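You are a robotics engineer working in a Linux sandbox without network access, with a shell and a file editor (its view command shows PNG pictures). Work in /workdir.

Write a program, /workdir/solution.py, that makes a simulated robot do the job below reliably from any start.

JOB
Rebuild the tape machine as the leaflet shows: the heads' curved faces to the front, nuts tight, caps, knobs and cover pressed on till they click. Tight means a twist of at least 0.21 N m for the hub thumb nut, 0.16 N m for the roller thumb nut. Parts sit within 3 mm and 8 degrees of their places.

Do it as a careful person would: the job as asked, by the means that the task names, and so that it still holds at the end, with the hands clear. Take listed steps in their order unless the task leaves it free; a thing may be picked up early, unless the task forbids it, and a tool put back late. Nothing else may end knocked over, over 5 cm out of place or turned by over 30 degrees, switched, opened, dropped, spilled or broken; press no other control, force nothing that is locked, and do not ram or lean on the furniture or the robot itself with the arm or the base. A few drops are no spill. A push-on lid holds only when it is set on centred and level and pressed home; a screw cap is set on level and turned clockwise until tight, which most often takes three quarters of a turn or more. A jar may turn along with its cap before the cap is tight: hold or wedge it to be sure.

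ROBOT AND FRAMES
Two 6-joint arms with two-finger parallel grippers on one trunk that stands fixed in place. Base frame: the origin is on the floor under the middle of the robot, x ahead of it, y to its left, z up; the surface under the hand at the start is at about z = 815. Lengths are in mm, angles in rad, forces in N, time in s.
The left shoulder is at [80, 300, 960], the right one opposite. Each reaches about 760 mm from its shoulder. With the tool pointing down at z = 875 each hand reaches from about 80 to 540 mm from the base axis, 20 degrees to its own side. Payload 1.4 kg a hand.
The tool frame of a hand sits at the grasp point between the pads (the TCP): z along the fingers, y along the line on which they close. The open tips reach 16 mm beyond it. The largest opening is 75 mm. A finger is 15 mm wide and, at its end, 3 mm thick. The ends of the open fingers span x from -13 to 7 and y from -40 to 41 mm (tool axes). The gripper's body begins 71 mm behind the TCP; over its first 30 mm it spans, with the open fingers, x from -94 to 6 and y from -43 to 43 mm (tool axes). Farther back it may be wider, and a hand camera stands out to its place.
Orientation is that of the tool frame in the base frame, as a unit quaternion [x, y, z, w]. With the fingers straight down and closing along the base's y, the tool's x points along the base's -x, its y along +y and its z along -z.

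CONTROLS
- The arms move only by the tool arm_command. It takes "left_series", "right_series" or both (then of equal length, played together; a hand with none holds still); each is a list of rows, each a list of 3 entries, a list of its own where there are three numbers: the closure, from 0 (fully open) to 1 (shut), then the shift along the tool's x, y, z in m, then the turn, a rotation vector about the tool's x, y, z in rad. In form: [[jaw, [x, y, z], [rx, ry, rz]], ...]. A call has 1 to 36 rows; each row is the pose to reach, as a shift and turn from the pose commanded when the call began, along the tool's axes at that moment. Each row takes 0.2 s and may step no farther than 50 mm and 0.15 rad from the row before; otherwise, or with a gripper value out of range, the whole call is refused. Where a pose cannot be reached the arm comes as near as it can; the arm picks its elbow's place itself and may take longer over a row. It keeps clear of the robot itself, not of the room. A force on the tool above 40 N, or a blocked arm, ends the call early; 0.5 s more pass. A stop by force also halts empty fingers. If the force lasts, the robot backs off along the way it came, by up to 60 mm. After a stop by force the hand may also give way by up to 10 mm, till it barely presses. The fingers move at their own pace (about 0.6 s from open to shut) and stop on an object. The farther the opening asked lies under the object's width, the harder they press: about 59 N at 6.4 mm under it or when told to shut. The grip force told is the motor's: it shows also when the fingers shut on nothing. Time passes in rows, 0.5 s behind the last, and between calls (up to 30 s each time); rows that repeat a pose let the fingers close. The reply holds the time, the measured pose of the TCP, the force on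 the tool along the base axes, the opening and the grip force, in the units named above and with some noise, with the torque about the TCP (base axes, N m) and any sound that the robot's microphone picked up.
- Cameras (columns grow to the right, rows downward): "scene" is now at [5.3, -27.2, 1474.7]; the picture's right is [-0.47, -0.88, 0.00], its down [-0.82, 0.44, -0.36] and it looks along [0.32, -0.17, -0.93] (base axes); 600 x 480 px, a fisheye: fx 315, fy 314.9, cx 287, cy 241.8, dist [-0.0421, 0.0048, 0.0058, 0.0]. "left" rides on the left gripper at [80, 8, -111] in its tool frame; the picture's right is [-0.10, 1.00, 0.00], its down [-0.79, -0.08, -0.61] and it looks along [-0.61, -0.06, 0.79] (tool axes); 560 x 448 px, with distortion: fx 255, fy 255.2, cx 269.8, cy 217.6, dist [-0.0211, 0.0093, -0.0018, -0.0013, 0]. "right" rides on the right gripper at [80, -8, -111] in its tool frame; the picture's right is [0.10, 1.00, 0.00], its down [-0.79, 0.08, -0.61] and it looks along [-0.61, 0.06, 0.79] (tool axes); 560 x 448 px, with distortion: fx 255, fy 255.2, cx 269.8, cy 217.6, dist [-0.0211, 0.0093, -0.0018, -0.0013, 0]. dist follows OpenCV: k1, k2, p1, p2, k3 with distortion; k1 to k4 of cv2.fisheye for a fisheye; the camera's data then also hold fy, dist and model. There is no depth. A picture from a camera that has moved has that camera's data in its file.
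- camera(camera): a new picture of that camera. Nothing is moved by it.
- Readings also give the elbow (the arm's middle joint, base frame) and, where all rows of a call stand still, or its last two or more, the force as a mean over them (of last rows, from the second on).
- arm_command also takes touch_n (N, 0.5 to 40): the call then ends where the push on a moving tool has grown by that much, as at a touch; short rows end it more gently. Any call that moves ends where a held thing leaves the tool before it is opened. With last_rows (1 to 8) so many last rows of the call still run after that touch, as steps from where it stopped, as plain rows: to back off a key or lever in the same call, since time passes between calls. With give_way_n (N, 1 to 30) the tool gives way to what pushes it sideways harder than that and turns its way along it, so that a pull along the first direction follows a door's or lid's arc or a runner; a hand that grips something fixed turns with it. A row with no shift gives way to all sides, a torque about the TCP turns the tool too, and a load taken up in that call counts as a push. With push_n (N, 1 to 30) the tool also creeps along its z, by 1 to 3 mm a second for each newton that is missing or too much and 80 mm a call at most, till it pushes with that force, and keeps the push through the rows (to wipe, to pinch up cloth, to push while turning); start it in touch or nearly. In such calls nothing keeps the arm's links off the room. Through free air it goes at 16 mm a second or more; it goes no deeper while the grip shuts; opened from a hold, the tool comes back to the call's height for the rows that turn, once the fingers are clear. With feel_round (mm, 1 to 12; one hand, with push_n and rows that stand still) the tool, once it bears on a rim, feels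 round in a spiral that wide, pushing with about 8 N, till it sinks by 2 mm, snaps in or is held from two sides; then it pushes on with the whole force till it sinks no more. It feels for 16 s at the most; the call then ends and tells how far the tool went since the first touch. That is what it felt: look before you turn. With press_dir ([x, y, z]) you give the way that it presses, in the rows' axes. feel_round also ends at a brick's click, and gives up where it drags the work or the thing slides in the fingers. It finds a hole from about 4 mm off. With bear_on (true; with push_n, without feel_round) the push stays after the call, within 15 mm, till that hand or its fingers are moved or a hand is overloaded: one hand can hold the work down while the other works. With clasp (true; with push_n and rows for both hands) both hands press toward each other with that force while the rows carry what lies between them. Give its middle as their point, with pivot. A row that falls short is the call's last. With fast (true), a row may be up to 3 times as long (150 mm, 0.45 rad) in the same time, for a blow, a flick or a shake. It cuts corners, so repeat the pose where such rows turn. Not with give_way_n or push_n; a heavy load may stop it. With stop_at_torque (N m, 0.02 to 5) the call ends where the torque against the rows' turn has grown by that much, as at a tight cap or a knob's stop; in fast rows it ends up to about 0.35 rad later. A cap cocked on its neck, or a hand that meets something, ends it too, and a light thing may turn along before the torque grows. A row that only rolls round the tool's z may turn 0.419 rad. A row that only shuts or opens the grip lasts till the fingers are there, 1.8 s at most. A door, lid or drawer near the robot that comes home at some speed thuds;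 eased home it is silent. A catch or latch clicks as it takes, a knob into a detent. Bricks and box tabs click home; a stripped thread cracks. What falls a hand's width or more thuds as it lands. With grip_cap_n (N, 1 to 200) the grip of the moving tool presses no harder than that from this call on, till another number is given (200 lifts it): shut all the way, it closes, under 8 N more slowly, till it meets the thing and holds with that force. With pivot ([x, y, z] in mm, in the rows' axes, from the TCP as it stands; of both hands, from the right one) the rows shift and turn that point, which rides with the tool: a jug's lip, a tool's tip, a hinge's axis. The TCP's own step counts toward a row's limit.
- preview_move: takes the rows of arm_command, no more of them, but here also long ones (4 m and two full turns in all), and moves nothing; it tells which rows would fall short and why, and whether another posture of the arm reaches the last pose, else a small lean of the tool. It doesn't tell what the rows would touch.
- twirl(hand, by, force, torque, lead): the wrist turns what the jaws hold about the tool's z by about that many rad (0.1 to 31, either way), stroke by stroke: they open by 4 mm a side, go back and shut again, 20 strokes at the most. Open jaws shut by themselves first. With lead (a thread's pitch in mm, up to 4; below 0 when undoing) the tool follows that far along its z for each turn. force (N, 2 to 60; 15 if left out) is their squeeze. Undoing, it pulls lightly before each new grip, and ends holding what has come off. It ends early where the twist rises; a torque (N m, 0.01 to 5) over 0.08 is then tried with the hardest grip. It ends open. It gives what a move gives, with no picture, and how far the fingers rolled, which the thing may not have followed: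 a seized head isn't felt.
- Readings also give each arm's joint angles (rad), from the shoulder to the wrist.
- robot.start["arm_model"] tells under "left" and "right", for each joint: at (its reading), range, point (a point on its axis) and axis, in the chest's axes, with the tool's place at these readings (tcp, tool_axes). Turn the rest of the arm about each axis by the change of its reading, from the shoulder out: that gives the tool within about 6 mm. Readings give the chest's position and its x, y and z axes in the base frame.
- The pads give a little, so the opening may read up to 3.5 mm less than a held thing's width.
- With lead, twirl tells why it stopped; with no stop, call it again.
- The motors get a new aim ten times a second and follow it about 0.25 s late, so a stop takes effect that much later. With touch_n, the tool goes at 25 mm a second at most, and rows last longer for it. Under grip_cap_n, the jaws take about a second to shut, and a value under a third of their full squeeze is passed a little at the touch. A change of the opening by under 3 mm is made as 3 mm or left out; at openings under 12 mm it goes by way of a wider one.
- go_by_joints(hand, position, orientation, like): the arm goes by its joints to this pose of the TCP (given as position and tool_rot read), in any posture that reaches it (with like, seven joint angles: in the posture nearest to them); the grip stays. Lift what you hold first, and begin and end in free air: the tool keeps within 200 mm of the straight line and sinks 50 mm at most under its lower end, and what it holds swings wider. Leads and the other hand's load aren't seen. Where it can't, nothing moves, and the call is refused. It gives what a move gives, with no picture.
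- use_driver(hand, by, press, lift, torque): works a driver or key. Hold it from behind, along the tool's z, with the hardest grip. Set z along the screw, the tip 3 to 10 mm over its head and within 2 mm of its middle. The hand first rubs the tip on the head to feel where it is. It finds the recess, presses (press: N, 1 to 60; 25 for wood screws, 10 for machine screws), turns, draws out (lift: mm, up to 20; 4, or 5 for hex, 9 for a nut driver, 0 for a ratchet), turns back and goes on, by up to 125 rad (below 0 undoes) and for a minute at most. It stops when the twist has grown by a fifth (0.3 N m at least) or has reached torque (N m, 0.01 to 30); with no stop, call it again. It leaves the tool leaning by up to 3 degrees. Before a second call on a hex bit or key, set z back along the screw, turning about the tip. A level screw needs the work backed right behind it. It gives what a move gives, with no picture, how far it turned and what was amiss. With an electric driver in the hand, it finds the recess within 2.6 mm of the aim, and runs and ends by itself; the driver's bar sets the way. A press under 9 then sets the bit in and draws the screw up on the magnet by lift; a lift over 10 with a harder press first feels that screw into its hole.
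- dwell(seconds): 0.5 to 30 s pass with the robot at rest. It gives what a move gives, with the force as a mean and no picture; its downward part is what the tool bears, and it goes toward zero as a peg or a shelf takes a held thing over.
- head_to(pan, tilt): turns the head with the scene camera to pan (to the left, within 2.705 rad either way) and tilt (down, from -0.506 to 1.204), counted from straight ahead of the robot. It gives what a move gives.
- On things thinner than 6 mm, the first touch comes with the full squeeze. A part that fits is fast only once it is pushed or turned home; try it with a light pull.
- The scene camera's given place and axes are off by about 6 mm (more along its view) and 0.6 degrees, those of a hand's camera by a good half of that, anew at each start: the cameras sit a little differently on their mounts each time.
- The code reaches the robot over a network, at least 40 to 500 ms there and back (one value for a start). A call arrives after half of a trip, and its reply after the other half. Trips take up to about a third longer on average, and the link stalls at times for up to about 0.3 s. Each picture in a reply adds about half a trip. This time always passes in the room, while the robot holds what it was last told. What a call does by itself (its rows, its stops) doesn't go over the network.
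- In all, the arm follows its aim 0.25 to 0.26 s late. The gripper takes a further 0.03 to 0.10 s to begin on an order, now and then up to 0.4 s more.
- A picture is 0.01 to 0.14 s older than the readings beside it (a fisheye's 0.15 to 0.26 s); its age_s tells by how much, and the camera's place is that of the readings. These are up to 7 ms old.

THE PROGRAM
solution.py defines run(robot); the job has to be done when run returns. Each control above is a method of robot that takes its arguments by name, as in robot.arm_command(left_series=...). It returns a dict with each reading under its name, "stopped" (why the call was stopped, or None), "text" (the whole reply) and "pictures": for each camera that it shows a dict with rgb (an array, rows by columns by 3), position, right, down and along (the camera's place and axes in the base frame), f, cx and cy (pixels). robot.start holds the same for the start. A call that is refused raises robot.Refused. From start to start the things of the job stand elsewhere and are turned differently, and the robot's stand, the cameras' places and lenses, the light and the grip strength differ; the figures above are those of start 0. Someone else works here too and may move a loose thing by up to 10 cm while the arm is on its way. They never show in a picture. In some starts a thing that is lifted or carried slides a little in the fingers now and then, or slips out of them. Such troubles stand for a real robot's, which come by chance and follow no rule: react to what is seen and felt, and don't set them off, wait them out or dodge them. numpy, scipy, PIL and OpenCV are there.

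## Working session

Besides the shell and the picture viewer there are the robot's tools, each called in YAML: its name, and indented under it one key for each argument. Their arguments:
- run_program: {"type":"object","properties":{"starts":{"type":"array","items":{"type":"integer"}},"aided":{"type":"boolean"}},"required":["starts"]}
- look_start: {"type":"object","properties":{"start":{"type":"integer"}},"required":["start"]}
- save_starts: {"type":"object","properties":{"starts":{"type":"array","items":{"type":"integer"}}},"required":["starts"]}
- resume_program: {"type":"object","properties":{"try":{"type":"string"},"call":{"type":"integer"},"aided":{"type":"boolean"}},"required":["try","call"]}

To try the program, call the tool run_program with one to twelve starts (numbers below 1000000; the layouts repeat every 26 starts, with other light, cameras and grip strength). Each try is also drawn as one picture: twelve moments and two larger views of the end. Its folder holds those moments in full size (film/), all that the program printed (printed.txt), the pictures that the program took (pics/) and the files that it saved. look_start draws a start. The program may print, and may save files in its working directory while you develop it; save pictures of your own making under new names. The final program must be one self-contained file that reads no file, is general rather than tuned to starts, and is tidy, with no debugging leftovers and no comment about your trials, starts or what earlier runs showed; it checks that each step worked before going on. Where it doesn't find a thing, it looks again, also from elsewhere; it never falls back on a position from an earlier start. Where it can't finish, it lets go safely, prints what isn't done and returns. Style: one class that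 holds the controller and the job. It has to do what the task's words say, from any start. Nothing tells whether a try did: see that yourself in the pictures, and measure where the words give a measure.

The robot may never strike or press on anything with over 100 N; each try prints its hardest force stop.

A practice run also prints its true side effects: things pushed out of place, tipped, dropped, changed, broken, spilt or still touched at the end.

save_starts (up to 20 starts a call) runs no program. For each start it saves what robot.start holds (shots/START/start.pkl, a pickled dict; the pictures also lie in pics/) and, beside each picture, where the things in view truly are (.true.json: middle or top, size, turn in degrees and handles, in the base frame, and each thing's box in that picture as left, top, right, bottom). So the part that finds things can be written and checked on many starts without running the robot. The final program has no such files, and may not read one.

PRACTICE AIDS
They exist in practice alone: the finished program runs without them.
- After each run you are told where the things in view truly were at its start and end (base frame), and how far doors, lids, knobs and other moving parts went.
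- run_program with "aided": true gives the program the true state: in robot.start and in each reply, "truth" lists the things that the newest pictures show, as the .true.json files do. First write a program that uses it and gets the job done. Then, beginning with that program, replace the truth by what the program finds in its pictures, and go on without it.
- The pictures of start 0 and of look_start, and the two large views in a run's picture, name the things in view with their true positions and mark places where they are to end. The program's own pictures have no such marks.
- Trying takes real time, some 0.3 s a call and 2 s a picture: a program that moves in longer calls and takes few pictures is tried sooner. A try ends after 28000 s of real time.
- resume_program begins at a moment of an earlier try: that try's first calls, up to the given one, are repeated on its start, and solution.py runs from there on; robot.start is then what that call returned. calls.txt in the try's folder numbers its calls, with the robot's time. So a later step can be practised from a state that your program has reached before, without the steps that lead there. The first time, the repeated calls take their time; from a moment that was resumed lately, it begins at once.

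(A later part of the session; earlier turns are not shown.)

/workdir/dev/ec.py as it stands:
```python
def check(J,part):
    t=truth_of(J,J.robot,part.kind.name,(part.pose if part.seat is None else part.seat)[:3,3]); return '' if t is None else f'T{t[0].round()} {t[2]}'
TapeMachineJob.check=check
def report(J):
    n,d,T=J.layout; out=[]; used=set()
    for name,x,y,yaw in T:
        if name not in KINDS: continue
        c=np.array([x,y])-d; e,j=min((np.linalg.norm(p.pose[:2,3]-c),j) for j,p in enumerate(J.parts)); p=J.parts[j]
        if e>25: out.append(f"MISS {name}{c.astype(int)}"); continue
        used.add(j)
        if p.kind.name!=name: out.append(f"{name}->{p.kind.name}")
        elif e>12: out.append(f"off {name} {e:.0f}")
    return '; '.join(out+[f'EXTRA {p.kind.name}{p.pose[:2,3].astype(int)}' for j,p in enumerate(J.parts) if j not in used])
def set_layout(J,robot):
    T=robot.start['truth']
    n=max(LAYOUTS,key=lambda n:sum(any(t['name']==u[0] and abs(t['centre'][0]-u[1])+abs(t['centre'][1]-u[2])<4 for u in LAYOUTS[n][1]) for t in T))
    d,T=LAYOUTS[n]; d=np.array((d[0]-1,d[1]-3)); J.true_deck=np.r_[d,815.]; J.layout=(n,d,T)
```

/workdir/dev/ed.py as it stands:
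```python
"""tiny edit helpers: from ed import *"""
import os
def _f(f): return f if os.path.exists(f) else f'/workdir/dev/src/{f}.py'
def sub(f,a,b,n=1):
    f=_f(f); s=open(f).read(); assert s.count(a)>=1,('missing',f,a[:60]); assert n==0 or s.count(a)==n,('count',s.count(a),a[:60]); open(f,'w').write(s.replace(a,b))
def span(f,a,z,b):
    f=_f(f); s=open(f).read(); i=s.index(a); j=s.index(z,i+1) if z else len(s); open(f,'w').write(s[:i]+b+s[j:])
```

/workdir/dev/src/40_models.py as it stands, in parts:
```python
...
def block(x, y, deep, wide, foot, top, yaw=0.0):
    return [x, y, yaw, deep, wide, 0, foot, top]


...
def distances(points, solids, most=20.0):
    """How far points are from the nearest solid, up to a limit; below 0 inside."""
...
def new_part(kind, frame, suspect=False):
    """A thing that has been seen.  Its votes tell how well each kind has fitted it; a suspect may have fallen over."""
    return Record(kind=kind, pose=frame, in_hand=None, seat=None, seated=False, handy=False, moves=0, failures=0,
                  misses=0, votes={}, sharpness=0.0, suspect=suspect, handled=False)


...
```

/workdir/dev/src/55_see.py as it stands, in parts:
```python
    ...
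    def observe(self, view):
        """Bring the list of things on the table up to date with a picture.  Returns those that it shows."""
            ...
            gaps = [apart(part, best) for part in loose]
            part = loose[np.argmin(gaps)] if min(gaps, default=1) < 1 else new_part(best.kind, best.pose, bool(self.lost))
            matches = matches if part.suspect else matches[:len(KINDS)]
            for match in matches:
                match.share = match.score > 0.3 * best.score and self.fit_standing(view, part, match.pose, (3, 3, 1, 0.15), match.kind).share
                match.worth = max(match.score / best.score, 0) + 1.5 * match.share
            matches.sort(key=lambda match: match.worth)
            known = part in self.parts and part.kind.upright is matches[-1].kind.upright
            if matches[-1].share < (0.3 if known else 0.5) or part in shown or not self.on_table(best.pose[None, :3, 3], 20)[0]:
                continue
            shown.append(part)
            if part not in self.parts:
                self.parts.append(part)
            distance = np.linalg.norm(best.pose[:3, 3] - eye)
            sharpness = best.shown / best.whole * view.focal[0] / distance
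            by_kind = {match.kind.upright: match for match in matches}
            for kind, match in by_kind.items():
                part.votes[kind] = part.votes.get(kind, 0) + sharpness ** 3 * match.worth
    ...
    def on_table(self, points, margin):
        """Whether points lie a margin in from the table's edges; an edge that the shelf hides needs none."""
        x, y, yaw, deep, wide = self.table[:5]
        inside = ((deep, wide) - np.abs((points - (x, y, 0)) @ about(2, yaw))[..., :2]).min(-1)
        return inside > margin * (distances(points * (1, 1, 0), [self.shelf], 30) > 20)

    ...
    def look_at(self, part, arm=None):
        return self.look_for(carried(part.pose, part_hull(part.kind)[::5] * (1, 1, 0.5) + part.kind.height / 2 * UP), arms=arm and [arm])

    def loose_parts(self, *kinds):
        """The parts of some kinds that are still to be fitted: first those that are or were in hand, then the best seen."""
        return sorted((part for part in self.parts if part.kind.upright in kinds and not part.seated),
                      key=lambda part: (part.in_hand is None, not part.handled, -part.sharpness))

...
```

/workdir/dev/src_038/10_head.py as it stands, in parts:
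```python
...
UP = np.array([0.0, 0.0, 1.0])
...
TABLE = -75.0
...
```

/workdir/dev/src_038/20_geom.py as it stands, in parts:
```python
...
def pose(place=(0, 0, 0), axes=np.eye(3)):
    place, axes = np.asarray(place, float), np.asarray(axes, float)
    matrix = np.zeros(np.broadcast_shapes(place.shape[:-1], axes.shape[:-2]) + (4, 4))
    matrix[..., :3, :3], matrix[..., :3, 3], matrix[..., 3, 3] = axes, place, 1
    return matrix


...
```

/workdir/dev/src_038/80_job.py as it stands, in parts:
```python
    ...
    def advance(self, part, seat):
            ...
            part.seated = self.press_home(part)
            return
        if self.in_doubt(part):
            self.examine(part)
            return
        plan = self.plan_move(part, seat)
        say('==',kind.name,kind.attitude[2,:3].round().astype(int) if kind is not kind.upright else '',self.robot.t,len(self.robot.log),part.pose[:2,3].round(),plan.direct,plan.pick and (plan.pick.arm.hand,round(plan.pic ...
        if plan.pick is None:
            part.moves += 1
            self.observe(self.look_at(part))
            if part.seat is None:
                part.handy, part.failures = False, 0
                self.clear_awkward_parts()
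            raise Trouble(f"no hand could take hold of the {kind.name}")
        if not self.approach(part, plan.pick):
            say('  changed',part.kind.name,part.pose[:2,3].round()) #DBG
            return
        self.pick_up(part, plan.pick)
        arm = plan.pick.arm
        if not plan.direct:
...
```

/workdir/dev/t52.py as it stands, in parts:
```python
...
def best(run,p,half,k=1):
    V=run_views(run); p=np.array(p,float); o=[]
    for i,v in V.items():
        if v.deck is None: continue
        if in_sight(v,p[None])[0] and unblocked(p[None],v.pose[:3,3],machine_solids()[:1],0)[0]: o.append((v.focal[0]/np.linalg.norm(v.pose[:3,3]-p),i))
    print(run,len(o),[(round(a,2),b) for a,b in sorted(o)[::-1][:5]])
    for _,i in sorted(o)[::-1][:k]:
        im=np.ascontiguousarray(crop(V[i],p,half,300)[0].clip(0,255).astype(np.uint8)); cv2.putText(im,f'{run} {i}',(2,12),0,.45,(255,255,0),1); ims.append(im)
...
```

```bash
cd /workdir/dev; grep -n "^def machine_solids" -B8 -A8 src/40_models.py | cut -c1-190; grep -n "def take_stock" -A6 src/55_see.py | cut -c1-200; awk '/LEFT level/{f=1} f' ../runs/039_start182/out.txt | grep examine | head -3 | cut -c1-150
```

```text
43-    return nearest
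44-
45-
46-def unblocked(points, eye, solids, margin=0.5, slack=3.0):
47-    """Whether points are seen from a place.  What lies within the slack in front of a point doesn't count."""
48-    return first_hits(eye, unit(points - eye), solids, margin) > np.linalg.norm(points - eye, axis=-1) - slack
49-
50-
51:def machine_solids():
52-    """The case, its keys, the head plate, the meters, the tabs that fix it to the table, and the posts."""
53-    return ([block(0, 0, 125, 200, TABLE, 1), block(-126, -93, 5, 63, -36, -24), block(-40, 0, 17, 50, 0, 4),
54-             block(60, 0, 17.5, 57.5, 0, 4)] + [block(130, y, 11, 16, TABLE, TABLE + 4) for y in (120, -120)]
55-            + [cylinder(*place, radius, 0, height) for places, radius, height in POSTS for place in places])
56-
57-
58-def part_solids(kind, frame):
59-    x, y, z = frame[:3, 3]
215:    def take_stock(self, *kinds):
216-        """Look about till enough parts of these kinds are known.  Things of which there are too many are looked at first."""
217-        inspected = []
218-        for attempt in range(40):
219-            missing = [kind.name for kind in kinds if len(self.loose_parts(kind)) < self.wanted(kind)]
220-            if not missing:
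221-                return
  examine 177 True level knob [-1  0  0] [ 131. -136.  -75.] 1.6 49 61 T[-172.  144.  109.] 0
  examine 180 False level knob [-1  0  0] [ 131. -125.  -75.] 3.1 54 72 T[-172.  133.  109.] 0
  examine 182 True level knob [-1  0  0] [ 131. -125.  -75.] 3.1 46 84 T[-172.  133.  109.] 0
```

```bash
cd /workdir/dev; export OMP_NUM_THREADS=1; cat > /tmp/e.py <<'E'
from ed import *
sub('40_models','''def machine_solids():
    """The case, its keys, the head plate, the meters, the tabs that fix it to the table, and the posts."""
''','''TABS = [block(130, y, 11, 16, TABLE, TABLE + 4) for y in (120, -120)]   # they fix the case to the table


def machine_solids():
    """The case, its keys, the head plate, the meters, the tabs and the posts."""
''')
sub('40_models','''             block(60, 0, 17.5, 57.5, 0, 4)] + [block(130, y, 11, 16, TABLE, TABLE + 4) for y in (120, -120)]
''','''             block(60, 0, 17.5, 57.5, 0, 4), *TABS]
''')
sub('40_models','suspect=suspect, handled=False)','suspect=suspect, handled=False, passed_over=False)')
sub('55_see','''            if matches[-1].share < (0.3 if known else 0.5) or part in shown or not self.on_table(best.pose[None, :3, 3], 20)[0]:
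''','''            place = best.pose[None, :3, 3] + 2 * UP
            if matches[-1].share < (0.3 if known else 0.5) or part in shown or not self.on_table(place, 20) or distances(place, TABS) < 3:
''')
sub('55_see','''        return sorted((part for part in self.parts if part.kind.upright in kinds and not part.seated),''',
'''        return sorted((part for part in self.parts if part.kind.upright in kinds and not (part.seated or part.passed_over)),''')
sub('55_see','''        """Look about till enough parts of these kinds are known.  Things of which there are too many are looked at first."""
        inspected = []
        for attempt in range(40):
''','''        """Look about till enough parts of these kinds are known.  Things of which there are too many are looked at first.

        A thing that was passed over counts again when a long search has turned up nothing better.
        """
        inspected = []
        for attempt in range(40):
            for part in self.parts:
                part.passed_over &= attempt < 26
''')
sub('80_job','''            part.moves += 1
            self.observe(self.look_at(part))
''','''            part.moves += 1
            part.passed_over = part.moves == 3 and not part.handled
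            self.observe(self.look_at(part))
''')
E
PYTHONPATH=.:$PYTHONPATH python3 /tmp/e.py; grep -n "^def block\|^def cylinder" src/*.py; cat t82.py | head -20 | cut -c1-220; awk '/LEFT level/{f=1} f' ../runs/039_start182/out.txt | head -12 | cut -c1-100
```

```text
src/40_models.py:5:def block(x, y, deep, wide, foot, top, yaw=0.0):
src/40_models.py:9:def cylinder(x, y, radius, foot, top):
from lib import *
import sys,time
run=sys.argv[1]; V=run_views(run); name=sys.argv[2]; ims=[]
for c in map(int,sys.argv[3:]):
    if c not in V: continue
    v=V[c]; J=job_at(run,v); J.lost={KINDS[name]}
    J.parts=[p for p in J.parts if p.kind.name!=name or p.seated]
    T=[((np.array(t['centre'])-v.deck[:3,3]).round(),t['yaw'],t['tilt']) for t in (v.truth or []) if t['name']==name]
    print(c,v.hand,v.located,'truth',T)
    if not v.hand: J.locate(v,np.diag([8]*3+[0.015]*3)**2)
    t=time.time(); shown=J.observe(v)
    for p in shown:
        if p.kind.name==name or any(np.hypot(*(p.pose[:2,3]-x[0][:2]))<25 for x in T):
            vs=sorted(p.votes.items(),key=lambda kv:-kv[1])[:4]; m=vs[0][1]
            print('   ',label(p.kind),p.pose[:3,3].round(),round(heading_of(p.pose),2),round(p.sharpness,2),[(label(k),round(float(w/m),2)) for k,w in vs[1:]])
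            ims.append(overlay(v,p.kind,p.pose,label=f'{c}'))
    print('    t',round(time.time()-t,1))
if ims: save('m.png',grid(ims,min(6,len(ims))))
#### LEFT level knob on head cover [-42.   9.  33.] 369.9 146
  search ['level knob'] 0 0
  search ['level knob'] 1 0
  search ['level knob'] 2 0
  search ['level knob'] 3 0
  search ['level knob'] 4 0
  search ['level knob'] 5 0
  search ['level knob'] 6 0
  search ['level knob'] 7 0
  examine 177 True level knob [-1  0  0] [ 131. -136.  -75.] 1.6 49 61 T[-172.  144.  109.] 0
  examine 180 False level knob [-1  0  0] [ 131. -125.  -75.] 3.1 54 72 T[-172.  133.  109.] 0
  examine 182 True level knob [-1  0  0] [ 131. -125.  -75.] 3.1 46 84 T[-172.  133.  109.] 0
```

```bash
cd /workdir/dev; ls -t | head -20; wc -l src/*; grep -n "TABS\|passed_over" src/* | head -30
```

```text
e12.py
t110.py
m.png
t109.py
src_038
final_038.py
src
src_037
t108.py
b.txt
a.txt
t107.py
k.sh
src_036
t106.py
t105.py
t104.py
final_034.py
src_034
h.sh
   149 src/10_head.py
   158 src/20_geom.py
   171 src/30_cam.py
   310 src/40_models.py
   248 src/45_find.py
   295 src/50_class.py
   247 src/55_see.py
   213 src/60_plan.py
   465 src/70_act.py
   244 src/75_rake.py
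   152 src/80_job.py
  2652 total
src/40_models.py:51:TABS = [block(130, y, 11, 16, TABLE, TABLE + 4) for y in (120, -120)]   # they fix the case to the table
src/40_models.py:57:             block(60, 0, 17.5, 57.5, 0, 4), *TABS]
src/40_models.py:121:                  misses=0, votes={}, sharpness=0.0, suspect=suspect, handled=False, passed_over=False)
src/55_see.py:43:            if matches[-1].share < (0.3 if known else 0.5) or part in shown or not self.on_table(place, 20) or distances(place, TABS) < 3:
src/55_see.py:213:        return sorted((part for part in self.parts if part.kind.upright in kinds and not (part.seated or part.passed_over)),
src/55_see.py:224:                part.passed_over &= attempt < 26
src/80_job.py:57:            part.passed_over = part.moves == 3 and not part.handled
```

```bash
cd /workdir/dev; diff -r src_038 src; cat src/55_see.py
```

```text
diff -r src_038/40_models.py src/40_models.py
50a51,53
> TABS = [block(130, y, 11, 16, TABLE, TABLE + 4) for y in (120, -120)]   # they fix the case to the table
> 
> 
52c55
<     """The case, its keys, the head plate, the meters, the tabs that fix it to the table, and the posts."""
---
>     """The case, its keys, the head plate, the meters, the tabs and the posts."""
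54c57
<              block(60, 0, 17.5, 57.5, 0, 4)] + [block(130, y, 11, 16, TABLE, TABLE + 4) for y in (120, -120)]
---
>              block(60, 0, 17.5, 57.5, 0, 4), *TABS]
103a107,111
> def attitudes(kind):
>     """Each way in which a part may stand or lie, with each of some headings."""
>     return [(shape, axes) for shape in (kind, *FALLEN[kind]) for axes in about(2, np.arange(12 if shape.box else 1) * np.pi / 6)]
> 
> 
113c121
<                   misses=0, votes={}, sharpness=0.0, suspect=suspect, handled=False)
---
>                   misses=0, votes={}, sharpness=0.0, suspect=suspect, handled=False, passed_over=False)
diff -r src_038/55_see.py src/55_see.py
42c42,43
<             if matches[-1].share < (0.3 if known else 0.5) or part in shown or not self.on_table(best.pose[None, :3, 3], 20)[0]:
---
>             place = best.pose[None, :3, 3] + 2 * UP
>             if matches[-1].share < (0.3 if known else 0.5) or part in shown or not self.on_table(place, 20) or distances(place, TABS) < 3:
110,114c111
<             part = new_part(kind, pose(np.average(PANEL_GRID[near], 0, change[near] ** 2) * (1, 1, 0)), True)
<             say('  panel',change.max().round(2),part.pose[:2,3].round()) #DBG
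<             self.parts.append(part)
<             if self.examine(part) < 0.55:
<                 self.parts.remove(part)
---
>             self.confirm(new_part(kind, pose(np.average(PANEL_GRID[near], 0, change[near] ** 2) * (1, 1, 0)), True))
116a114,136
>     def search_tops(self, kind):
>         """Look closely whether a lost part has come to rest on top of one that is fitted."""
>         for base in [part for part in self.parts if part.seated]:
>             top, half = raised(base.pose, base.kind.height), np.array(base.kind.box or [base.kind.radius] * 2)
>             covered = distances(top[None, :3, 3] + 3 * UP, self.solids(without=base, fixed=False))[0] < 0
>             if covered or half.min() < 11 or len(self.loose_parts(kind)) >= self.wanted(kind):
>                 continue
>             part = new_part(kind, top, True)
>             view, places = self.look_at(part), carried(top, plan_grid(3 - half, half, 9, 0.0).reshape(-1, 3))
>             fit = max((self.fit_standing(view, part, pose(place, axes), (4, 4, 1, 0.15), shape)
>                        for shape, axes in attitudes(kind) for place in places), key=lambda fit: fit.merit)
>             say('  top of',base.kind.name,view.call,view.located,fit.pose[:3,3].round(),fit.hits,fit.seen,round(fit.merit,2)) #DBG
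>             if fit.share > 0.6:
>                 self.confirm(new_part(kind, pose((*fit.pose[:2, 3], top[2, 3])), True))
> 
>     def confirm(self, part):
>         """Take a part that may have fallen to a place into the list, if close pictures show it there."""
>         self.parts.append(part)
>         share = self.examine(part)
>         say('  panel',part.kind.name,part.pose[:3,3].round(),round(share,2)) #DBG
>         if share < 0.55:
>             self.parts.remove(part)
> 
122,123c142
<         kind, rounds = part.kind.upright, []
<         guesses = [(shape, axes) for shape in (kind, *FALLEN[kind]) for axes in about(2, np.arange(12 if shape.box else 1) * np.pi / 6)]
---
>         kind, guesses, rounds = part.kind.upright, attitudes(part.kind.upright), []
194c213
<         return sorted((part for part in self.parts if part.kind.upright in kinds and not part.seated),
---
>         return sorted((part for part in self.parts if part.kind.upright in kinds and not (part.seated or part.passed_over)),
198c217,220
<         """Look about till enough parts of these kinds are known.  Things of which there are too many are looked at first."""
---
>         """Look about till enough parts of these kinds are known.  Things of which there are too many are looked at first.
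> 
>         A thing that was passed over counts again when a long search has turned up nothing better.
>         """
200a223,224
>             for part in self.parts:
>                 part.passed_over &= attempt < 26
214a239,240
>                     if kind in self.lost and attempt:
>                         self.search_tops(kind)
diff -r src_038/80_job.py src/80_job.py
56a57
>             part.passed_over = part.moves == 3 and not part.handled

    # ------------------------------------------------------------------------------------------- what is on the table

    @staticmethod
    def sought(part):
        """Whether a part is told by its colours.  Those on the machine, and those known to have fallen, go by their edges."""
        return part.in_hand is None and part.seat is None and part.pose[2, 3] < TABLE + 30 and (part.suspect or part.kind is part.kind.upright)

    def blockers(self, view):
        """All that may hide a loose part in a picture."""
        solids = [solid for solid in self.fixtures if solid[7] > TABLE] + [
            solid for part in self.parts if part.in_hand is None and not self.sought(part) for solid in part_solids(part.kind, part.pose)]
        for arm in self.arms.values():
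            joints = carried(arm.base, arm_frames(arm, arm.angles)[1])
            hand = carried(self.tool(arm), np.array([(-20, 0, -25), (-45, 0, -90), (60, 0, -115)], float))
            for x, y, z in np.vstack([*np.linspace(joints[:-1], joints[1:], 4), hand]):
                if np.linalg.norm((x, y, z) - view.pose[:3, 3]) > 220 or arm is not view.arm:
                    solids.append(block(x, y, 60, 60, z - 55, z + 55))
        return solids

    def observe(self, view):
        """Bring the list of things on the table up to date with a picture.  Returns those that it shows."""
        if not read_colours(view, self.table, self.blockers(view)):
            return []
        eye, reach, shown = view.pose[:3, 3], view.focal[0] * (4.0 if view.fisheye else 2.2), []
        ranges = np.linalg.norm(self.spots - eye, axis=1)
        clear = (sample(view.depth, project(view, self.spots + 10 * UP)) > ranges - 10) & (ranges < reach)
        self.sharpness = np.maximum(self.sharpness, clear * view.focal[0] / ranges)
        self.surveyed |= self.sharpness > 0.25
        loose = [part for part in self.parts if self.sought(part)]
        fallen = [shape for kind in KINDS.values() if kind in self.lost and self.wanted(kind) for shape in FALLEN[kind]]
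        for matches in find_parts(view, self.spots[ranges < reach], [*KINDS.values(), *fallen]):
            best = max(matches, key=lambda match: match.score)
            gaps = [apart(part, best) for part in loose]
            part = loose[np.argmin(gaps)] if min(gaps, default=1) < 1 else new_part(best.kind, best.pose, bool(self.lost))
            matches = matches if part.suspect else matches[:len(KINDS)]
            for match in matches:
                match.share = match.score > 0.3 * best.score and self.fit_standing(view, part, match.pose, (3, 3, 1, 0.15), match.kind).share
                match.worth = max(match.score / best.score, 0) + 1.5 * match.share
            matches.sort(key=lambda match: match.worth)
            known = part in self.parts and part.kind.upright is matches[-1].kind.upright
            place = best.pose[None, :3, 3] + 2 * UP
            if matches[-1].share < (0.3 if known else 0.5) or part in shown or not self.on_table(place, 20) or distances(place, TABS) < 3:
                continue
            shown.append(part)
            if part not in self.parts:
                self.parts.append(part)
            distance = np.linalg.norm(best.pose[:3, 3] - eye)
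            sharpness = best.shown / best.whole * view.focal[0] / distance
            by_kind = {match.kind.upright: match for match in matches}
            for kind, match in by_kind.items():
                part.votes[kind] = part.votes.get(kind, 0) + sharpness ** 3 * match.worth
            match = by_kind[max(by_kind, key=lambda kind: part.votes[kind] * (1 if self.wanted(kind) else 0.75))]
            sharpness *= (best.shown / best.whole) ** 2 * (1 if view.located or distance < 260 else 0.3)
            if sharpness > 0.6 * part.sharpness or match.kind.upright is not part.kind.upright:
                part.kind, part.pose, part.sharpness = match.kind, match.pose, max(sharpness, part.sharpness)
        for part in loose:
            distance = np.linalg.norm(part.pose[:3, 3] - eye)
            if part not in shown and view.focal[0] / distance > min(0.7, part.sharpness):
                spots = project(view, carried(part.pose, FACES[part.kind][:, :3]))
                visible = sample(view.open.astype(np.float32), spots) > 0.9
                if (visible.mean() > 0.5 and sample(view.explained, spots)[visible].mean() > 0.8
                        and self.fit_standing(view, part, part.pose, (3, 3, 1, 0.15)).share < 0.65):
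                    self.forget(part, lost=False)
        return shown

    def wanted(self, kind):
        """How many parts of a kind have still to be fitted."""
        return COUNTS[kind.name] - sum(part.kind is kind.upright and part.seated for part in self.parts)

    def forget(self, part, *frames, lost=True):
        """Give up a part's place; all round it, and round other poses, wants looking at again.  What is lost may have fallen."""
        if lost:
            self.lost.add(part.kind.upright)
        self.parts = [other for other in self.parts if other is not part]
        for frame in frames or [part.pose]:
            self.sharpness[np.linalg.norm((self.spots - frame[:3, 3])[:, :2], axis=1) < 150] = 0

    def mistrust(self, part):
        """Forget a part that is in the way or beyond reach, where more of its kind are known than there can be."""
        if len(self.loose_parts(part.kind.upright)) > self.wanted(part.kind) and not part.handled:
            self.forget(part, lost=False)

    def survey_with_head(self):
        for arm in self.arms.values():
            self.park(arm)
        views = [self.look_with_head(np.arctan2(*self.deck[1::-1, 3]) / 2 + pan, 0.95) for pan in (-0.45, 0.45, 0)]
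        for view in views:
            self.locate(view, np.diag([8] * 3 + [0.015] * 3) ** 2)
        if self.spots is None:
            readable = [view for view in views if read_colours(view, self.table, self.blockers(view))]
            self.table, solids = find_furnishings(readable, self.shelf)
            self.fixtures += solids
            spots = plan_grid((-400, -800), (500, 800), 4, TABLE).reshape(-1, 3)
            spots = spots[self.on_table(spots, 6) & (self.reaches(spots).min(0) < 800)]
            self.spots = spots[distances(spots + 10 * UP, self.fixtures, 8) > 4]
            self.sharpness, self.surveyed = np.zeros(len(self.spots)), np.zeros(len(self.spots), bool)
            self.bare_panel = panel_tones(views[-1])
        for view in views:
            self.observe(view)
        return views[-1]

    def search_panel(self, view, kind):
        """Look closely for a lost part where the panel has changed since the start and no known part stands."""
        change = panel_tones(view) - self.bare_panel
        change = cv2.GaussianBlur(np.linalg.norm(change - np.median(change, (0, 1)), axis=-1), (0, 0), 2.5)
        known = outlines(view, [carried(part.pose, part_hull(part.kind)) for part in self.parts if part.in_hand is None], 3)
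        change[sample(known, project(view, PANEL_GRID)) > 0] = 0
        while change.max() > 0.25 and len(self.loose_parts(kind)) < self.wanted(kind):
            near = np.linalg.norm(PANEL_GRID - PANEL_GRID.reshape(-1, 3)[np.argmax(change)], axis=-1) < 2 * kind.radius + 10
            self.confirm(new_part(kind, pose(np.average(PANEL_GRID[near], 0, change[near] ** 2) * (1, 1, 0)), True))
            change[near] = 0

    def search_tops(self, kind):
        """Look closely whether a lost part has come to rest on top of one that is fitted."""
        for base in [part for part in self.parts if part.seated]:
            top, half = raised(base.pose, base.kind.height), np.array(base.kind.box or [base.kind.radius] * 2)
            covered = distances(top[None, :3, 3] + 3 * UP, self.solids(without=base, fixed=False))[0] < 0
            if covered or half.min() < 11 or len(self.loose_parts(kind)) >= self.wanted(kind):
                continue
            part = new_part(kind, top, True)
            view, places = self.look_at(part), carried(top, plan_grid(3 - half, half, 9, 0.0).reshape(-1, 3))
            fit = max((self.fit_standing(view, part, pose(place, axes), (4, 4, 1, 0.15), shape)
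                       for shape, axes in attitudes(kind) for place in places), key=lambda fit: fit.merit)
            say('  top of',base.kind.name,view.call,view.located,fit.pose[:3,3].round(),fit.hits,fit.seen,round(fit.merit,2)) #DBG
            if fit.share > 0.6:
                self.confirm(new_part(kind, pose((*fit.pose[:2, 3], top[2, 3])), True))

    def confirm(self, part):
        """Take a part that may have fallen to a place into the list, if close pictures show it there."""
        self.parts.append(part)
        share = self.examine(part)
        say('  panel',part.kind.name,part.pose[:3,3].round(),round(share,2)) #DBG
        if share < 0.55:
            self.parts.remove(part)

    def in_doubt(self, part):
        return part.suspect and part.kind.upright in self.lost and part.seat is None

    def examine(self, part):
        """Tell from close pictures how a part lies that may have fallen.  Returns the share of its edges that shows."""
        kind, guesses, rounds = part.kind.upright, attitudes(part.kind.upright), []
        for _ in range(3):
            view = self.look_at(part)
            if self.sought(part):
                self.observe(view)
            if part not in self.parts or part.kind.upright is not kind:
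                return 0.0
            spreads, places = (4, 4, np.clip(view.doubt[2], 0.4, 3.0), 0.15), part.pose[:3, 3] + 6 * NEIGHBOURS
            rounds.append([max((self.fit_standing(view, part, pose(place, axes), spreads, shape) for place in places),
                               key=lambda fit: fit.merit) for shape, axes in guesses])
            best = np.argmax(np.sum([[fit.merit for fit in fits] for fits in rounds], 0) * [1 + 0.1 * (shape is kind) for shape, _ in guesses])
            fit = max((fits[best] for fits in rounds), key=lambda fit: fit.merit)
            part.kind, part.pose = guesses[best][0], pose((*fit.pose[:2, 3], part.pose[2, 3]), fit.pose[:3, :3])
            say('  examine',view.call,view.located,kind.name,part.kind.attitude[2,:3].round().astype(int),part.pose[:3,3].round(),heading_of(part.pose).round(1),rounds[-1][best].hits,rounds[-1][best].seen,self.check(part)) #DBG
        part.suspect, part.sharpness = False, max(part.sharpness, 0.6)
        return np.mean(sorted(fits[best].share for fits in rounds)[1:])

    def on_table(self, points, margin):
        """Whether points lie a margin in from the table's edges; an edge that the shelf hides needs none."""
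        x, y, yaw, deep, wide = self.table[:5]
        inside = ((deep, wide) - np.abs((points - (x, y, 0)) @ about(2, yaw))[..., :2]).min(-1)
        return inside > margin * (distances(points * (1, 1, 0), [self.shelf], 30) > 20)

    def viewpoints(self, arm):
        """Joint angles at which a hand stands in free air with its camera looking down."""
        if arm.viewpoints is None:
            swing, bend, rise, pitch, yaw, roll = np.random.default_rng(0).uniform(
                (-1.1, 0, 0.1, -0.5, -0.5, -1.95), (1.1, 1, 0.9, 1.1, 0.5, 1.95), (9000, 6)).T
            elbow = 0.45 + 1.7 * bend ** 2
            angles = vectors(swing, np.pi / 2 - rise - elbow / 2, elbow, rise - elbow / 2 - np.pi / 2 - pitch, yaw, roll)
            tools = true_tool(arm, angles)
            angles = angles[(joint_room(arm, angles) > 0.08) & (arm.side * carried(self.deck, tools[:, :3, 3])[:, 1] > -120)
                            & (tools[:, 2, 3] > 65) & (tools[:, 2, 3] < 330) & ((tools @ arm.mount)[:, 2, 2] < -0.35)]
            arm.viewpoints = angles[self.clearance(arm, angles, FULL_OPENING, self.fixtures, most=40) > 22][:2500]
        return arm.viewpoints

    def look_for(self, points, wanted=0.0, arms=None):
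        """Take the picture that adds most to the sharpness, in pixels per mm, with which points have been seen."""
        options = []
        for arm in arms or self.arms.values():
            angles, view, load = self.viewpoints(arm), arm.last_view, self.load_points(arm)
            opening = arm.opening if arm.load else FULL_OPENING
            cameras = self.camera_pose(arm, angles, arm.errors)
            eyes, lens = cameras[:, None, :3, 3], Record(**{**vars(view), "pose": np.eye(4)})
            lens.hidden = outlines(lens, [carried(inverse(arm.mount), body) for body in gripper_bodies(opening) + [load] * bool(arm.load)], 15)
            lens.hidden[:20] = lens.hidden[:, :20] = lens.hidden[:, -20:] = 1
            seen = in_sight(lens, carried(inverse(cameras), points)) & unblocked(points, eyes, self.walls(), 4)
            sharpness = np.minimum(view.focal[0] / np.linalg.norm(points - eyes, axis=-1), 1.2) * unit(eyes - points)[..., 2] ** 0.3
            gains = (seen * np.maximum(sharpness - wanted, 0)).sum(1)
            gains *= 1 + 0.3 * in_sight(lens, carried(inverse(cameras), DECK_CORNERS)).mean(1) + 0.1 * (arm is self.working)
            best = np.argsort(-gains)[:300]
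            best = best[np.argmax(self.clearance(arm, angles[best], opening, self.solids(), load, 20) > 15)]
            options.append((gains[best], arm, best))
        _, arm, index = max(options, key=lambda option: option[0])
        angles, arm.viewpoints = arm.viewpoints[index], np.delete(arm.viewpoints, index, 0)
        self.use(arm)
        arm.jaw = 0 if arm.load else FULL_OPENING
        self.travel(arm, true_tool(arm, angles))
        return self.look(arm)

    def survey_with_hands(self):
        """Look once at what has been seen worst."""
        urgent = np.flatnonzero(self.sharpness < 0.2)
        chosen = np.r_[urgent[::1 + len(urgent) // 250], np.arange(0, len(self.spots), 1 + len(self.spots) // 150)]
        self.observe(self.look_for(self.spots[chosen] + 12 * UP, self.sharpness[chosen]))

    def look_at(self, part, arm=None):
        return self.look_for(carried(part.pose, part_hull(part.kind)[::5] * (1, 1, 0.5) + part.kind.height / 2 * UP), arms=arm and [arm])

    def loose_parts(self, *kinds):
        """The parts of some kinds that are still to be fitted: first those that are or were in hand, then the best seen."""
        return sorted((part for part in self.parts if part.kind.upright in kinds and not (part.seated or part.passed_over)),
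                      key=lambda part: (part.in_hand is None, not part.handled, -part.sharpness))

    def take_stock(self, *kinds):
        """Look about till enough parts of these kinds are known.  Things of which there are too many are looked at first.

        A thing that was passed over counts again when a long search has turned up nothing better.
        """
        inspected = []
        for attempt in range(40):
            for part in self.parts:
                part.passed_over &= attempt < 26
            missing = [kind.name for kind in kinds if len(self.loose_parts(kind)) < self.wanted(kind)]
            if not missing:
                return
            say('  search',missing,attempt,(self.sharpness<0.2).sum()) #DBG
            doubtful = [part for part in self.loose_parts(*KINDS.values()) if part not in inspected and part.seat is None
                        and len(self.loose_parts(part.kind.upright)) > self.wanted(part.kind)]
            if attempt % 13 == (0 if len(kinds) == 1 else 12):
                if attempt:
                    self.sharpness *= 0.3
                    self.lost.update(KINDS[name] for name in missing)
                view = self.survey_with_head()
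                for kind in kinds:
                    if kind in self.lost:
                        self.search_panel(view, kind)
                    if kind in self.lost and attempt:
                        self.search_tops(kind)
            elif doubtful:
                inspected.append(min(doubtful, key=lambda part: part.sharpness))
                self.observe(self.look_at(inspected[-1]))
            else:
                self.survey_with_hands()
        if not all(self.loose_parts(kind) for kind in kinds):
            raise Trouble(f"no {missing[0]} was found")
```

```bash
cd /workdir/dev; cat src/80_job.py; cat build.py; cat t82.py | head -40
```

```text
    # -------------------------------------------------------------------------------------------------------- the job

    def get_ready(self):
        """Find the machine and the parts, and let each arm learn its errors from pictures of the deck."""
        for arm in self.arms.values():
            self.follow(arm, np.linspace(arm.angles, self.parking_angles(arm), 25)[1:])
        self.find_deck()
        self.survey_with_head()
        for arm in self.arms.values():
            self.use(arm)
            foot = carried(arm.base, arm.foot[None])[0] * (1, 1, 0)
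            distance, bearing = np.linalg.norm(foot), np.arctan2(-foot[1], -foot[0])
            for out, height, turn, pitch in ((480, 150, 0, 0.3), (440, 120, -0.7, 0.1), (400, 120, 0.7, -0.1)):
                place = foot * (1 - min(out, distance + (out - 480) * 0.75) / distance) + height * UP
                tools = pose(place, tool_axes(bearing + turn * arm.side, pitch + np.arange(10) * 0.06))
                self.travel(arm, tools[np.argmax(joint_room(arm, angles_for(arm, tools)) > 0.03)])
                self.observe(self.look(arm))
            if len(arm.sightings) < 2:
                raise Trouble(f"the {arm.hand} hand's camera does not see the deck")

    def choose(self, kind, seats):
        """The part and the seat to go on with.  Where one is missing, look for it first."""
        if len(self.loose_parts(kind)) < (len(seats) if kind in self.lost else 1):
            self.take_stock(kind)

        def cost(part, seat):
            if part.seat is not None:
                return -np.inf if part.seat is seat else np.inf
            side = seat[1, 3] - np.mean([other[1, 3] for other in seats])
            return (-side * part.pose[1, 3] / 100 + 100 * part.moves - 300 * min(part.sharpness, 0.3)
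                    + 150 * (self.working.side * carried(self.deck, part.pose[None, :3, 3])[0, 1] < 0))

        return min(((part, seat) for part in self.loose_parts(kind) for seat in seats), key=lambda pair: cost(*pair))

    def advance(self, part, seat):
        """Take a part one move nearer to being fitted."""
        if self.holder():
            self.stow(self.holder())
            return
        kind, off = part.kind, (part.pose - seat)[:3, 3]
        on_post = part.seat is seat and np.hypot(*off[:2]) < 1.5 and off[2] < (2.8 if kind is COVER else entry_height(seat) - 1)
        if on_post and kind.fit == "screw":
            part.seated = self.tighten(part)
            return
        if on_post and kind.fit == "click" and part.failures < 3:
            part.failures += 1
            part.seated = self.press_home(part)
            return
        if self.in_doubt(part):
            self.examine(part)
            return
        plan = self.plan_move(part, seat)
        say('==',kind.name,kind.attitude[2,:3].round().astype(int) if kind is not kind.upright else '',self.robot.t,len(self.robot.log),part.pose[:2,3].round(),plan.direct,plan.pick and (plan.pick.arm.hand,round(plan.pick.cost,1),round(plan.cost,1),'pitch',pitch_of(plan.pick.hold).round(1),'blind'*bool(plan.pick.blind))) #DBG
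        if plan.pick is None:
            part.moves += 1
            part.passed_over = part.moves == 3 and not part.handled
            self.observe(self.look_at(part))
            if part.seat is None:
                part.handy, part.failures = False, 0
                self.clear_awkward_parts()
            raise Trouble(f"no hand could take hold of the {kind.name}")
        if not self.approach(part, plan.pick):
            say('  changed',part.kind.name,part.pose[:2,3].round()) #DBG
            return
        self.pick_up(part, plan.pick)
        arm = plan.pick.arm
        if not plan.direct:
            self.put_down(arm, plan.frame)
        elif kind is not kind.upright:
            part.kind, part.in_hand, part.suspect = kind.upright, part.in_hand @ kind.attitude, True
            self.stow(arm)
        elif arm.opening < arm.width - 4 and not part.moves:
            self.stow(arm)
        else:
            self.set_on_post(arm, seat)
            part.failures = 0
            part.seated = self.sits_home(arm, part) and (kind.fit == "loose" or kind.fit == "click" and self.clicked)

    def free_hand(self, arm, keep, **options):
        """Stand a part that is still held in a safe place, unless it is of the kind to keep, and let go of anything else."""
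        part = arm.load
        self.send(arm, arm.aim[None], may_stop=True)
        if part and arm.opening < 5:
            arm.load = None
            self.forget(part, part.pose, self.tool(arm))
        elif part and part.kind is not keep:
            for seat in pose(SEATS[part.kind.name]):
                above = (self.held_pose(arm) - seat)[:3, 3]
                if np.hypot(*above[:2]) < 15 and above[2] < entry_height(seat) + 5:
                    self.move_straight(arm, raised(self.relaxed(arm), entry_height(seat) + 20 - above[2]), 12)
            self.stow(arm, **options)
        elif not part and arm.jaw == 0 and arm.opening > 5:
            self.set_jaw(arm, arm.opening + 9, wait=False)
            self.move_straight(arm, raised(self.aimed(arm), 25), 15)

    def recover(self, trouble, keep=None, **options):
        """Get ready to go on after a mishap."""
        if trouble:
            print(f"Trying again: {trouble}.")
        for arm in self.arms.values():
            for _ in range(3):
                with suppress(*MISHAPS):
                    self.free_hand(arm, keep, **options)
                    break

    def fit_all(self, kind, seats):
        """Fit the parts of one kind, trying again after each mishap."""
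        for _ in range(20 * len(seats)):
            part, seat = self.choose(kind, seats)
            try:
                self.advance(part, seat)
            except MISHAPS as trouble:
                say('  TROUBLE',self.robot.t,trouble if isinstance(trouble,Trouble) else traceback.format_exc()) #DBG
                if part.in_hand is not None:
                    part.suspect = True
                    self.lost.add(kind)
                self.recover(trouble)
            if part.seated:
                seats = [other for other in seats if other is not seat]
            if not seats:
                return
        raise Trouble(f"the {kind.name} could not be fitted")

    def do_step(self, name, places, height):
        """One step of the leaflet.  Before the cover is given up as a rake, all that is left is looked over once more."""
        if KINDS[name] is COVER:
            self.survey_with_head()
            for part in self.parts:
                part.handy, part.failures = False, 0
            self.clear_awkward_parts()
        self.fit_all(KINDS[name], [pose((*place, height)) for place in places])

    def run(self):
        steps = list(LEAFLET_STEPS)
        try:
            self.get_ready()
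            self.clear_awkward_parts()
            while steps:
                self.do_step(*steps[0])
                steps.pop(0)
            print("The tape machine is rebuilt.")
        except MISHAPS as trouble:
            print(f"Stopped: {trouble}.  Not done: {', '.join(name for name, _, _ in steps)}.")
            self.recover(None)
        for arm in self.arms.values():
            with suppress(*MISHAPS):
                self.park(arm)


def run(robot):
    TapeMachineJob(robot).run()
import sys,glob,os
d=os.path.dirname(os.path.abspath(__file__))
def source(): return ''.join(open(f).read() for f in sorted(glob.glob(d+'/src/*.py')))
if __name__=='__main__':
    s=source()
    if len(sys.argv)==1: s=''.join(l for l in s.splitlines(True) if '#DBG' not in l)
    if len(sys.argv)>1: s+=open(d+'/harness.py').read()+''.join(open(f).read() for f in sys.argv[1:])
    compile(s,'solution.py','exec'); open(d+'/../solution.py','w').write(s)
from lib import *
import sys,time
run=sys.argv[1]; V=run_views(run); name=sys.argv[2]; ims=[]
for c in map(int,sys.argv[3:]):
    if c not in V: continue
    v=V[c]; J=job_at(run,v); J.lost={KINDS[name]}
    J.parts=[p for p in J.parts if p.kind.name!=name or p.seated]
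    T=[((np.array(t['centre'])-v.deck[:3,3]).round(),t['yaw'],t['tilt']) for t in (v.truth or []) if t['name']==name]
    print(c,v.hand,v.located,'truth',T)
    if not v.hand: J.locate(v,np.diag([8]*3+[0.015]*3)**2)
    t=time.time(); shown=J.observe(v)
    for p in shown:
        if p.kind.name==name or any(np.hypot(*(p.pose[:2,3]-x[0][:2]))<25 for x in T):
            vs=sorted(p.votes.items(),key=lambda kv:-kv[1])[:4]; m=vs[0][1]
            print('   ',label(p.kind),p.pose[:3,3].round(),round(heading_of(p.pose),2),round(p.sharpness,2),[(label(k),round(float(w/m),2)) for k,w in vs[1:]])
            ims.append(overlay(v,p.kind,p.pose,label=f'{c}'))
    print('    t',round(time.time()-t,1))
if ims: save('m.png',grid(ims,min(6,len(ims))))
```

```bash
cd /workdir/dev; export OMP_NUM_THREADS=1; ls ../tries 2>/dev/null | tail -5; ls .. | head -30; cat k.sh; cat e12.py | head -40
```

```text
__pycache__
dev
pics
runs
shots
solution.py
start0
# compact events of a log: k.sh RUN from-pattern lines
awk "/$2/{f=1} f" ../runs/$1/out.txt | grep -E "^==|TROUBLE|FAILED|examine|panel|changed|READY${4:-}" | sed "s/np.float64//g;s/array//g;s/capstan //;s/[()]//g;s/  */ /g;s/guide roller/GR/g" | cut -c1-${5:-110} | awk '{k=$0; gsub(/[0-9.]+/,"",k); if(k==p){n++; if(n>1) next} else n=0; p=k; print}' | head -${3:-30}
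def full_job(robot):
    global print,LIMIT
    real=print; print=lambda *a:None; LIMIT=2600
    J=J0; J.clear_awkward_parts(); dump(J,'ready'); say('READY',robot.t,J.layout[0],report(J)); bad=[]
    for name,places,height in LEAFLET_STEPS:
        if any(places==b or name=='head cover' and abs(b[0][0]+43)<1 for b in bad): continue
        try: J.do_step(name,places,height)
        except Exception as e:
            say('FAILED',name,e if isinstance(e,Trouble) else traceback.format_exc()); real('FAILED',name,str(e)[:60]); bad.append(places)
            with suppress(Exception): J.recover(None)
    for a in J.arms.values(): J.park(a)
    J.look_with_head(np.arctan2(*J.deck[1::-1,3]),1.0); say('END',robot.t)
def leave_on(J,name,base,off,rng):
    kind=KINDS[name]; J.take_stock(kind); base=[p for p in J.parts if p.seated and p.kind.name==base][0]
    top=pose((*off,0))@raised(base.pose,base.kind.height)
    for attempt in range(4):
        best=None
        for part in J.loose_parts(kind):
            for p in J.picks(kind,part.pose,J.solids(without=part),styles=STYLES[:1])[:12]:
                put=J.best_put(p.arm,p.hold,p.width,top@pose(axes=about(2,HEADINGS)),kind.height+10,J.solids(without=part),rng.uniform(0,1,48))
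                if p.square and (best is None or put.cost+p.cost<best[0]): best=(put.cost+p.cost,part,p,put.frame)
        if best is None or best[0]==np.inf: say('  no way'); return
        _,part,pick,frame=best
        if J.approach(part,pick): break
    J.pick_up(part,pick); J.put_down(pick.arm,frame); J.forget(part); J.sharpness[:]=np.maximum(J.sharpness,0.3)
    say('#### LEFT',name,'on',base.kind.name,frame[:3,3].round(),J.robot.t,len(J.robot.log))
def experiment(robot):
    global print,LIMIT,J0
    real=print; LIMIT=2600
    J=J0=TapeMachineJob(robot); set_layout(J,robot); J.get_ready(); n=J.layout[0]
    if n in (15,19,23,25): return full_job(robot)
    print=lambda *a:None; rng=np.random.default_rng(n); J.clear_awkward_parts(); say('READY',robot.t,n,report(J))
    steps={s[0]:s for s in LEAFLET_STEPS}
    try:
        for name in ('erase head','record head'): J.do_step(*steps[name])
        leave_on(J,'playback head',('record head','erase head')[n%2],rng.uniform(-3,3,2),rng); J.do_step(*steps['playback head']); say('#### OK head',robot.t)
        J.do_step(*steps['head cover']); name=('level knob','guide roller','reel table','level knob')[n%4]
        leave_on(J,name,'head cover',rng.uniform(-1,1,2)*(8,40),rng); J.do_step(*steps[name]); say('#### OK',name,robot.t)
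    except Exception as e:
        say('FAILED',e if isinstance(e,Trouble) else traceback.format_exc()); real('FAILED',str(e)[:60])
```

```bash
cd /workdir/dev; export OMP_NUM_THREADS=1; ls ../runs | tail -8; ./k.sh 039_start182 'LEFT level' 20; grep -n "call\|^[0-9]" ../runs/039_start182/calls.txt | grep -i camera | tail -30 | cut -c1-80
```

```text
039_start182
039_start185
039_start186
039_start189
039_start301
039_start305
039_start309
039_start311
 examine 177 True level knob [-1 0 0] [ 131. -136. -75.] 1.6 49 61 T[-172. 144. 109.] 0
 examine 180 False level knob [-1 0 0] [ 131. -125. -75.] 3.1 54 72 T[-172. 133. 109.] 0
 examine 182 True level knob [-1 0 0] [ 131. -125. -75.] 3.1 46 84 T[-172. 133. 109.] 0
== level knob [-1 0 0] 464.4 183 [ 131. -125.] True None
== push level knob 472.2 185 [ 131. -125.] []
== push level knob 472.2 185 [ 131. -125.] []
== aside hub adaptor 472.2 185 [156. -37.] 'right', 2.2, 2.8, [ -40., -360., -75.]
== push level knob 517.5 198 [ 131. -125.] []
== push level knob 517.5 198 [ 131. -125.] []
 TROUBLE 524.7 no hand could take hold of the level knob
== level knob [-1 0 0] 526.3 202 [ 131. -125.] True None
== push level knob 532.7 204 [ 131. -125.] []
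== push level knob 532.7 204 [ 131. -125.] []
 TROUBLE 549.4 no hand could take hold of the level knob
== level knob 551.0 208 [ 42. 296.] True 'left', 0.2, 0.3, 'pitch', 0.2, ''
== level knob [-1 0 0] 590.8 226 [ 131. -125.] True None
== push level knob 603.3 229 [ 131. -125.] []
== push level knob 603.3 229 [ 131. -125.] []
 TROUBLE 618.6 no hand could take hold of the level knob
== level knob [-1 0 0] 620.3 233 [ 131. -125.] True None
265:265 739.5 s camera
272:272 765.5 s camera
279:279 791.1 s camera
286:286 817.1 s camera
293:293 842.5 s camera
299:299 864.2 s camera
305:305 886.2 s camera
312:312 912.8 s camera
319:319 940.1 s camera
325:325 961.2 s camera
331:331 982.3 s camera
338:338 1010.2 s camera
345:345 1037.7 s camera
351:351 1059.7 s camera
357:357 1081.7 s camera
363:363 1102.0 s camera
369:369 1122.8 s camera
376:376 1151.2 s camera
382:382 1173.9 s camera
388:388 1195.3 s camera
395:395 1222.7 s camera
402:402 1249.5 s camera
408:408 1275.7 s camera
415:415 1301.1 s camera
422:422 1328.5 s camera
429:429 1356.0 s camera
436:436 1381.9 s camera
442:442 1403.0 s camera
448:448 1424.6 s camera
455:455 1450.1 s camera
```

```bash
cd /workdir/dev; export OMP_NUM_THREADS=1; timeout 500 python3 t82.py 039_start182 'level knob' 166 167 168 169 170 171 172 173 174 175 176 177 180 182 2>&1 | cut -c1-220 | tail -40
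```

```text
Traceback (most recent call last):
  File "/workdir/dev/t82.py", line 6, in <module>
    v=V[c]; J=job_at(run,v); J.lost={KINDS[name]}
              ~~~~~~^^^^^^^
  File "/workdir/dev/lib.py", line 62, in job_at
    J=state(run,tag); J.parts=[]
  File "/workdir/dev/lib.py", line 58, in state
    d=pickle.load(open(f'/workdir/runs/{run}/state_{tag}.pkl','rb')); J=TapeMachineJob.__new__(TapeMachineJob); vars(J).update(d)
                  ~~~~^^^^^^^^^^^^^^^^^^^^^^^^^^^^^^^^^^^^^^^^^^^^^
FileNotFoundError: [Errno 2] No such file or directory: '/workdir/runs/039_start182/state_ready.pkl'
```

```bash
cd /workdir/dev; export OMP_NUM_THREADS=1; python3 build.py; python3 - <<'E'
import ast,re,builtins
s=open('/workdir/solution.py').read(); t=ast.parse(s)
print(len(s.splitlines()),'lines; longest',max(map(len,s.splitlines())))
defs=[n.name for n in ast.walk(t) if isinstance(n,(ast.FunctionDef,ast.ClassDef))]
tops=[x.id for n in t.body if isinstance(n,ast.Assign) for tg in n.targets for x in ast.walk(tg) if isinstance(x,ast.Name)]
for d in set(defs+tops):
    if len(re.findall(r'\b'+d+r'\b',s))<2: print('unused',d)
print([n.name for n in t.body if isinstance(n,ast.ClassDef)])
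print(re.findall(r'.*(?:say\(|DBG|open\(|truth).*',s))
E
python3 -m pyflakes ../solution.py 2>&1 | head
```

```text
2621 lines; longest 150
['Record', 'Trouble', 'TapeMachineJob']
[]
python3.13: No module named pyflakes
```

```bash
cd /workdir/dev; python3 build.py; cp ../solution.py final_040.py; python3 build.py aid.py ec.py e12.py; tail -3 ../solution.py | cut -c1-100
```

```text
    except Exception as e:
        say('FAILED',e if isinstance(e,Trouble) else traceback.format_exc()); real('FAILED',str(e)[:
    say('END',robot.t)
```

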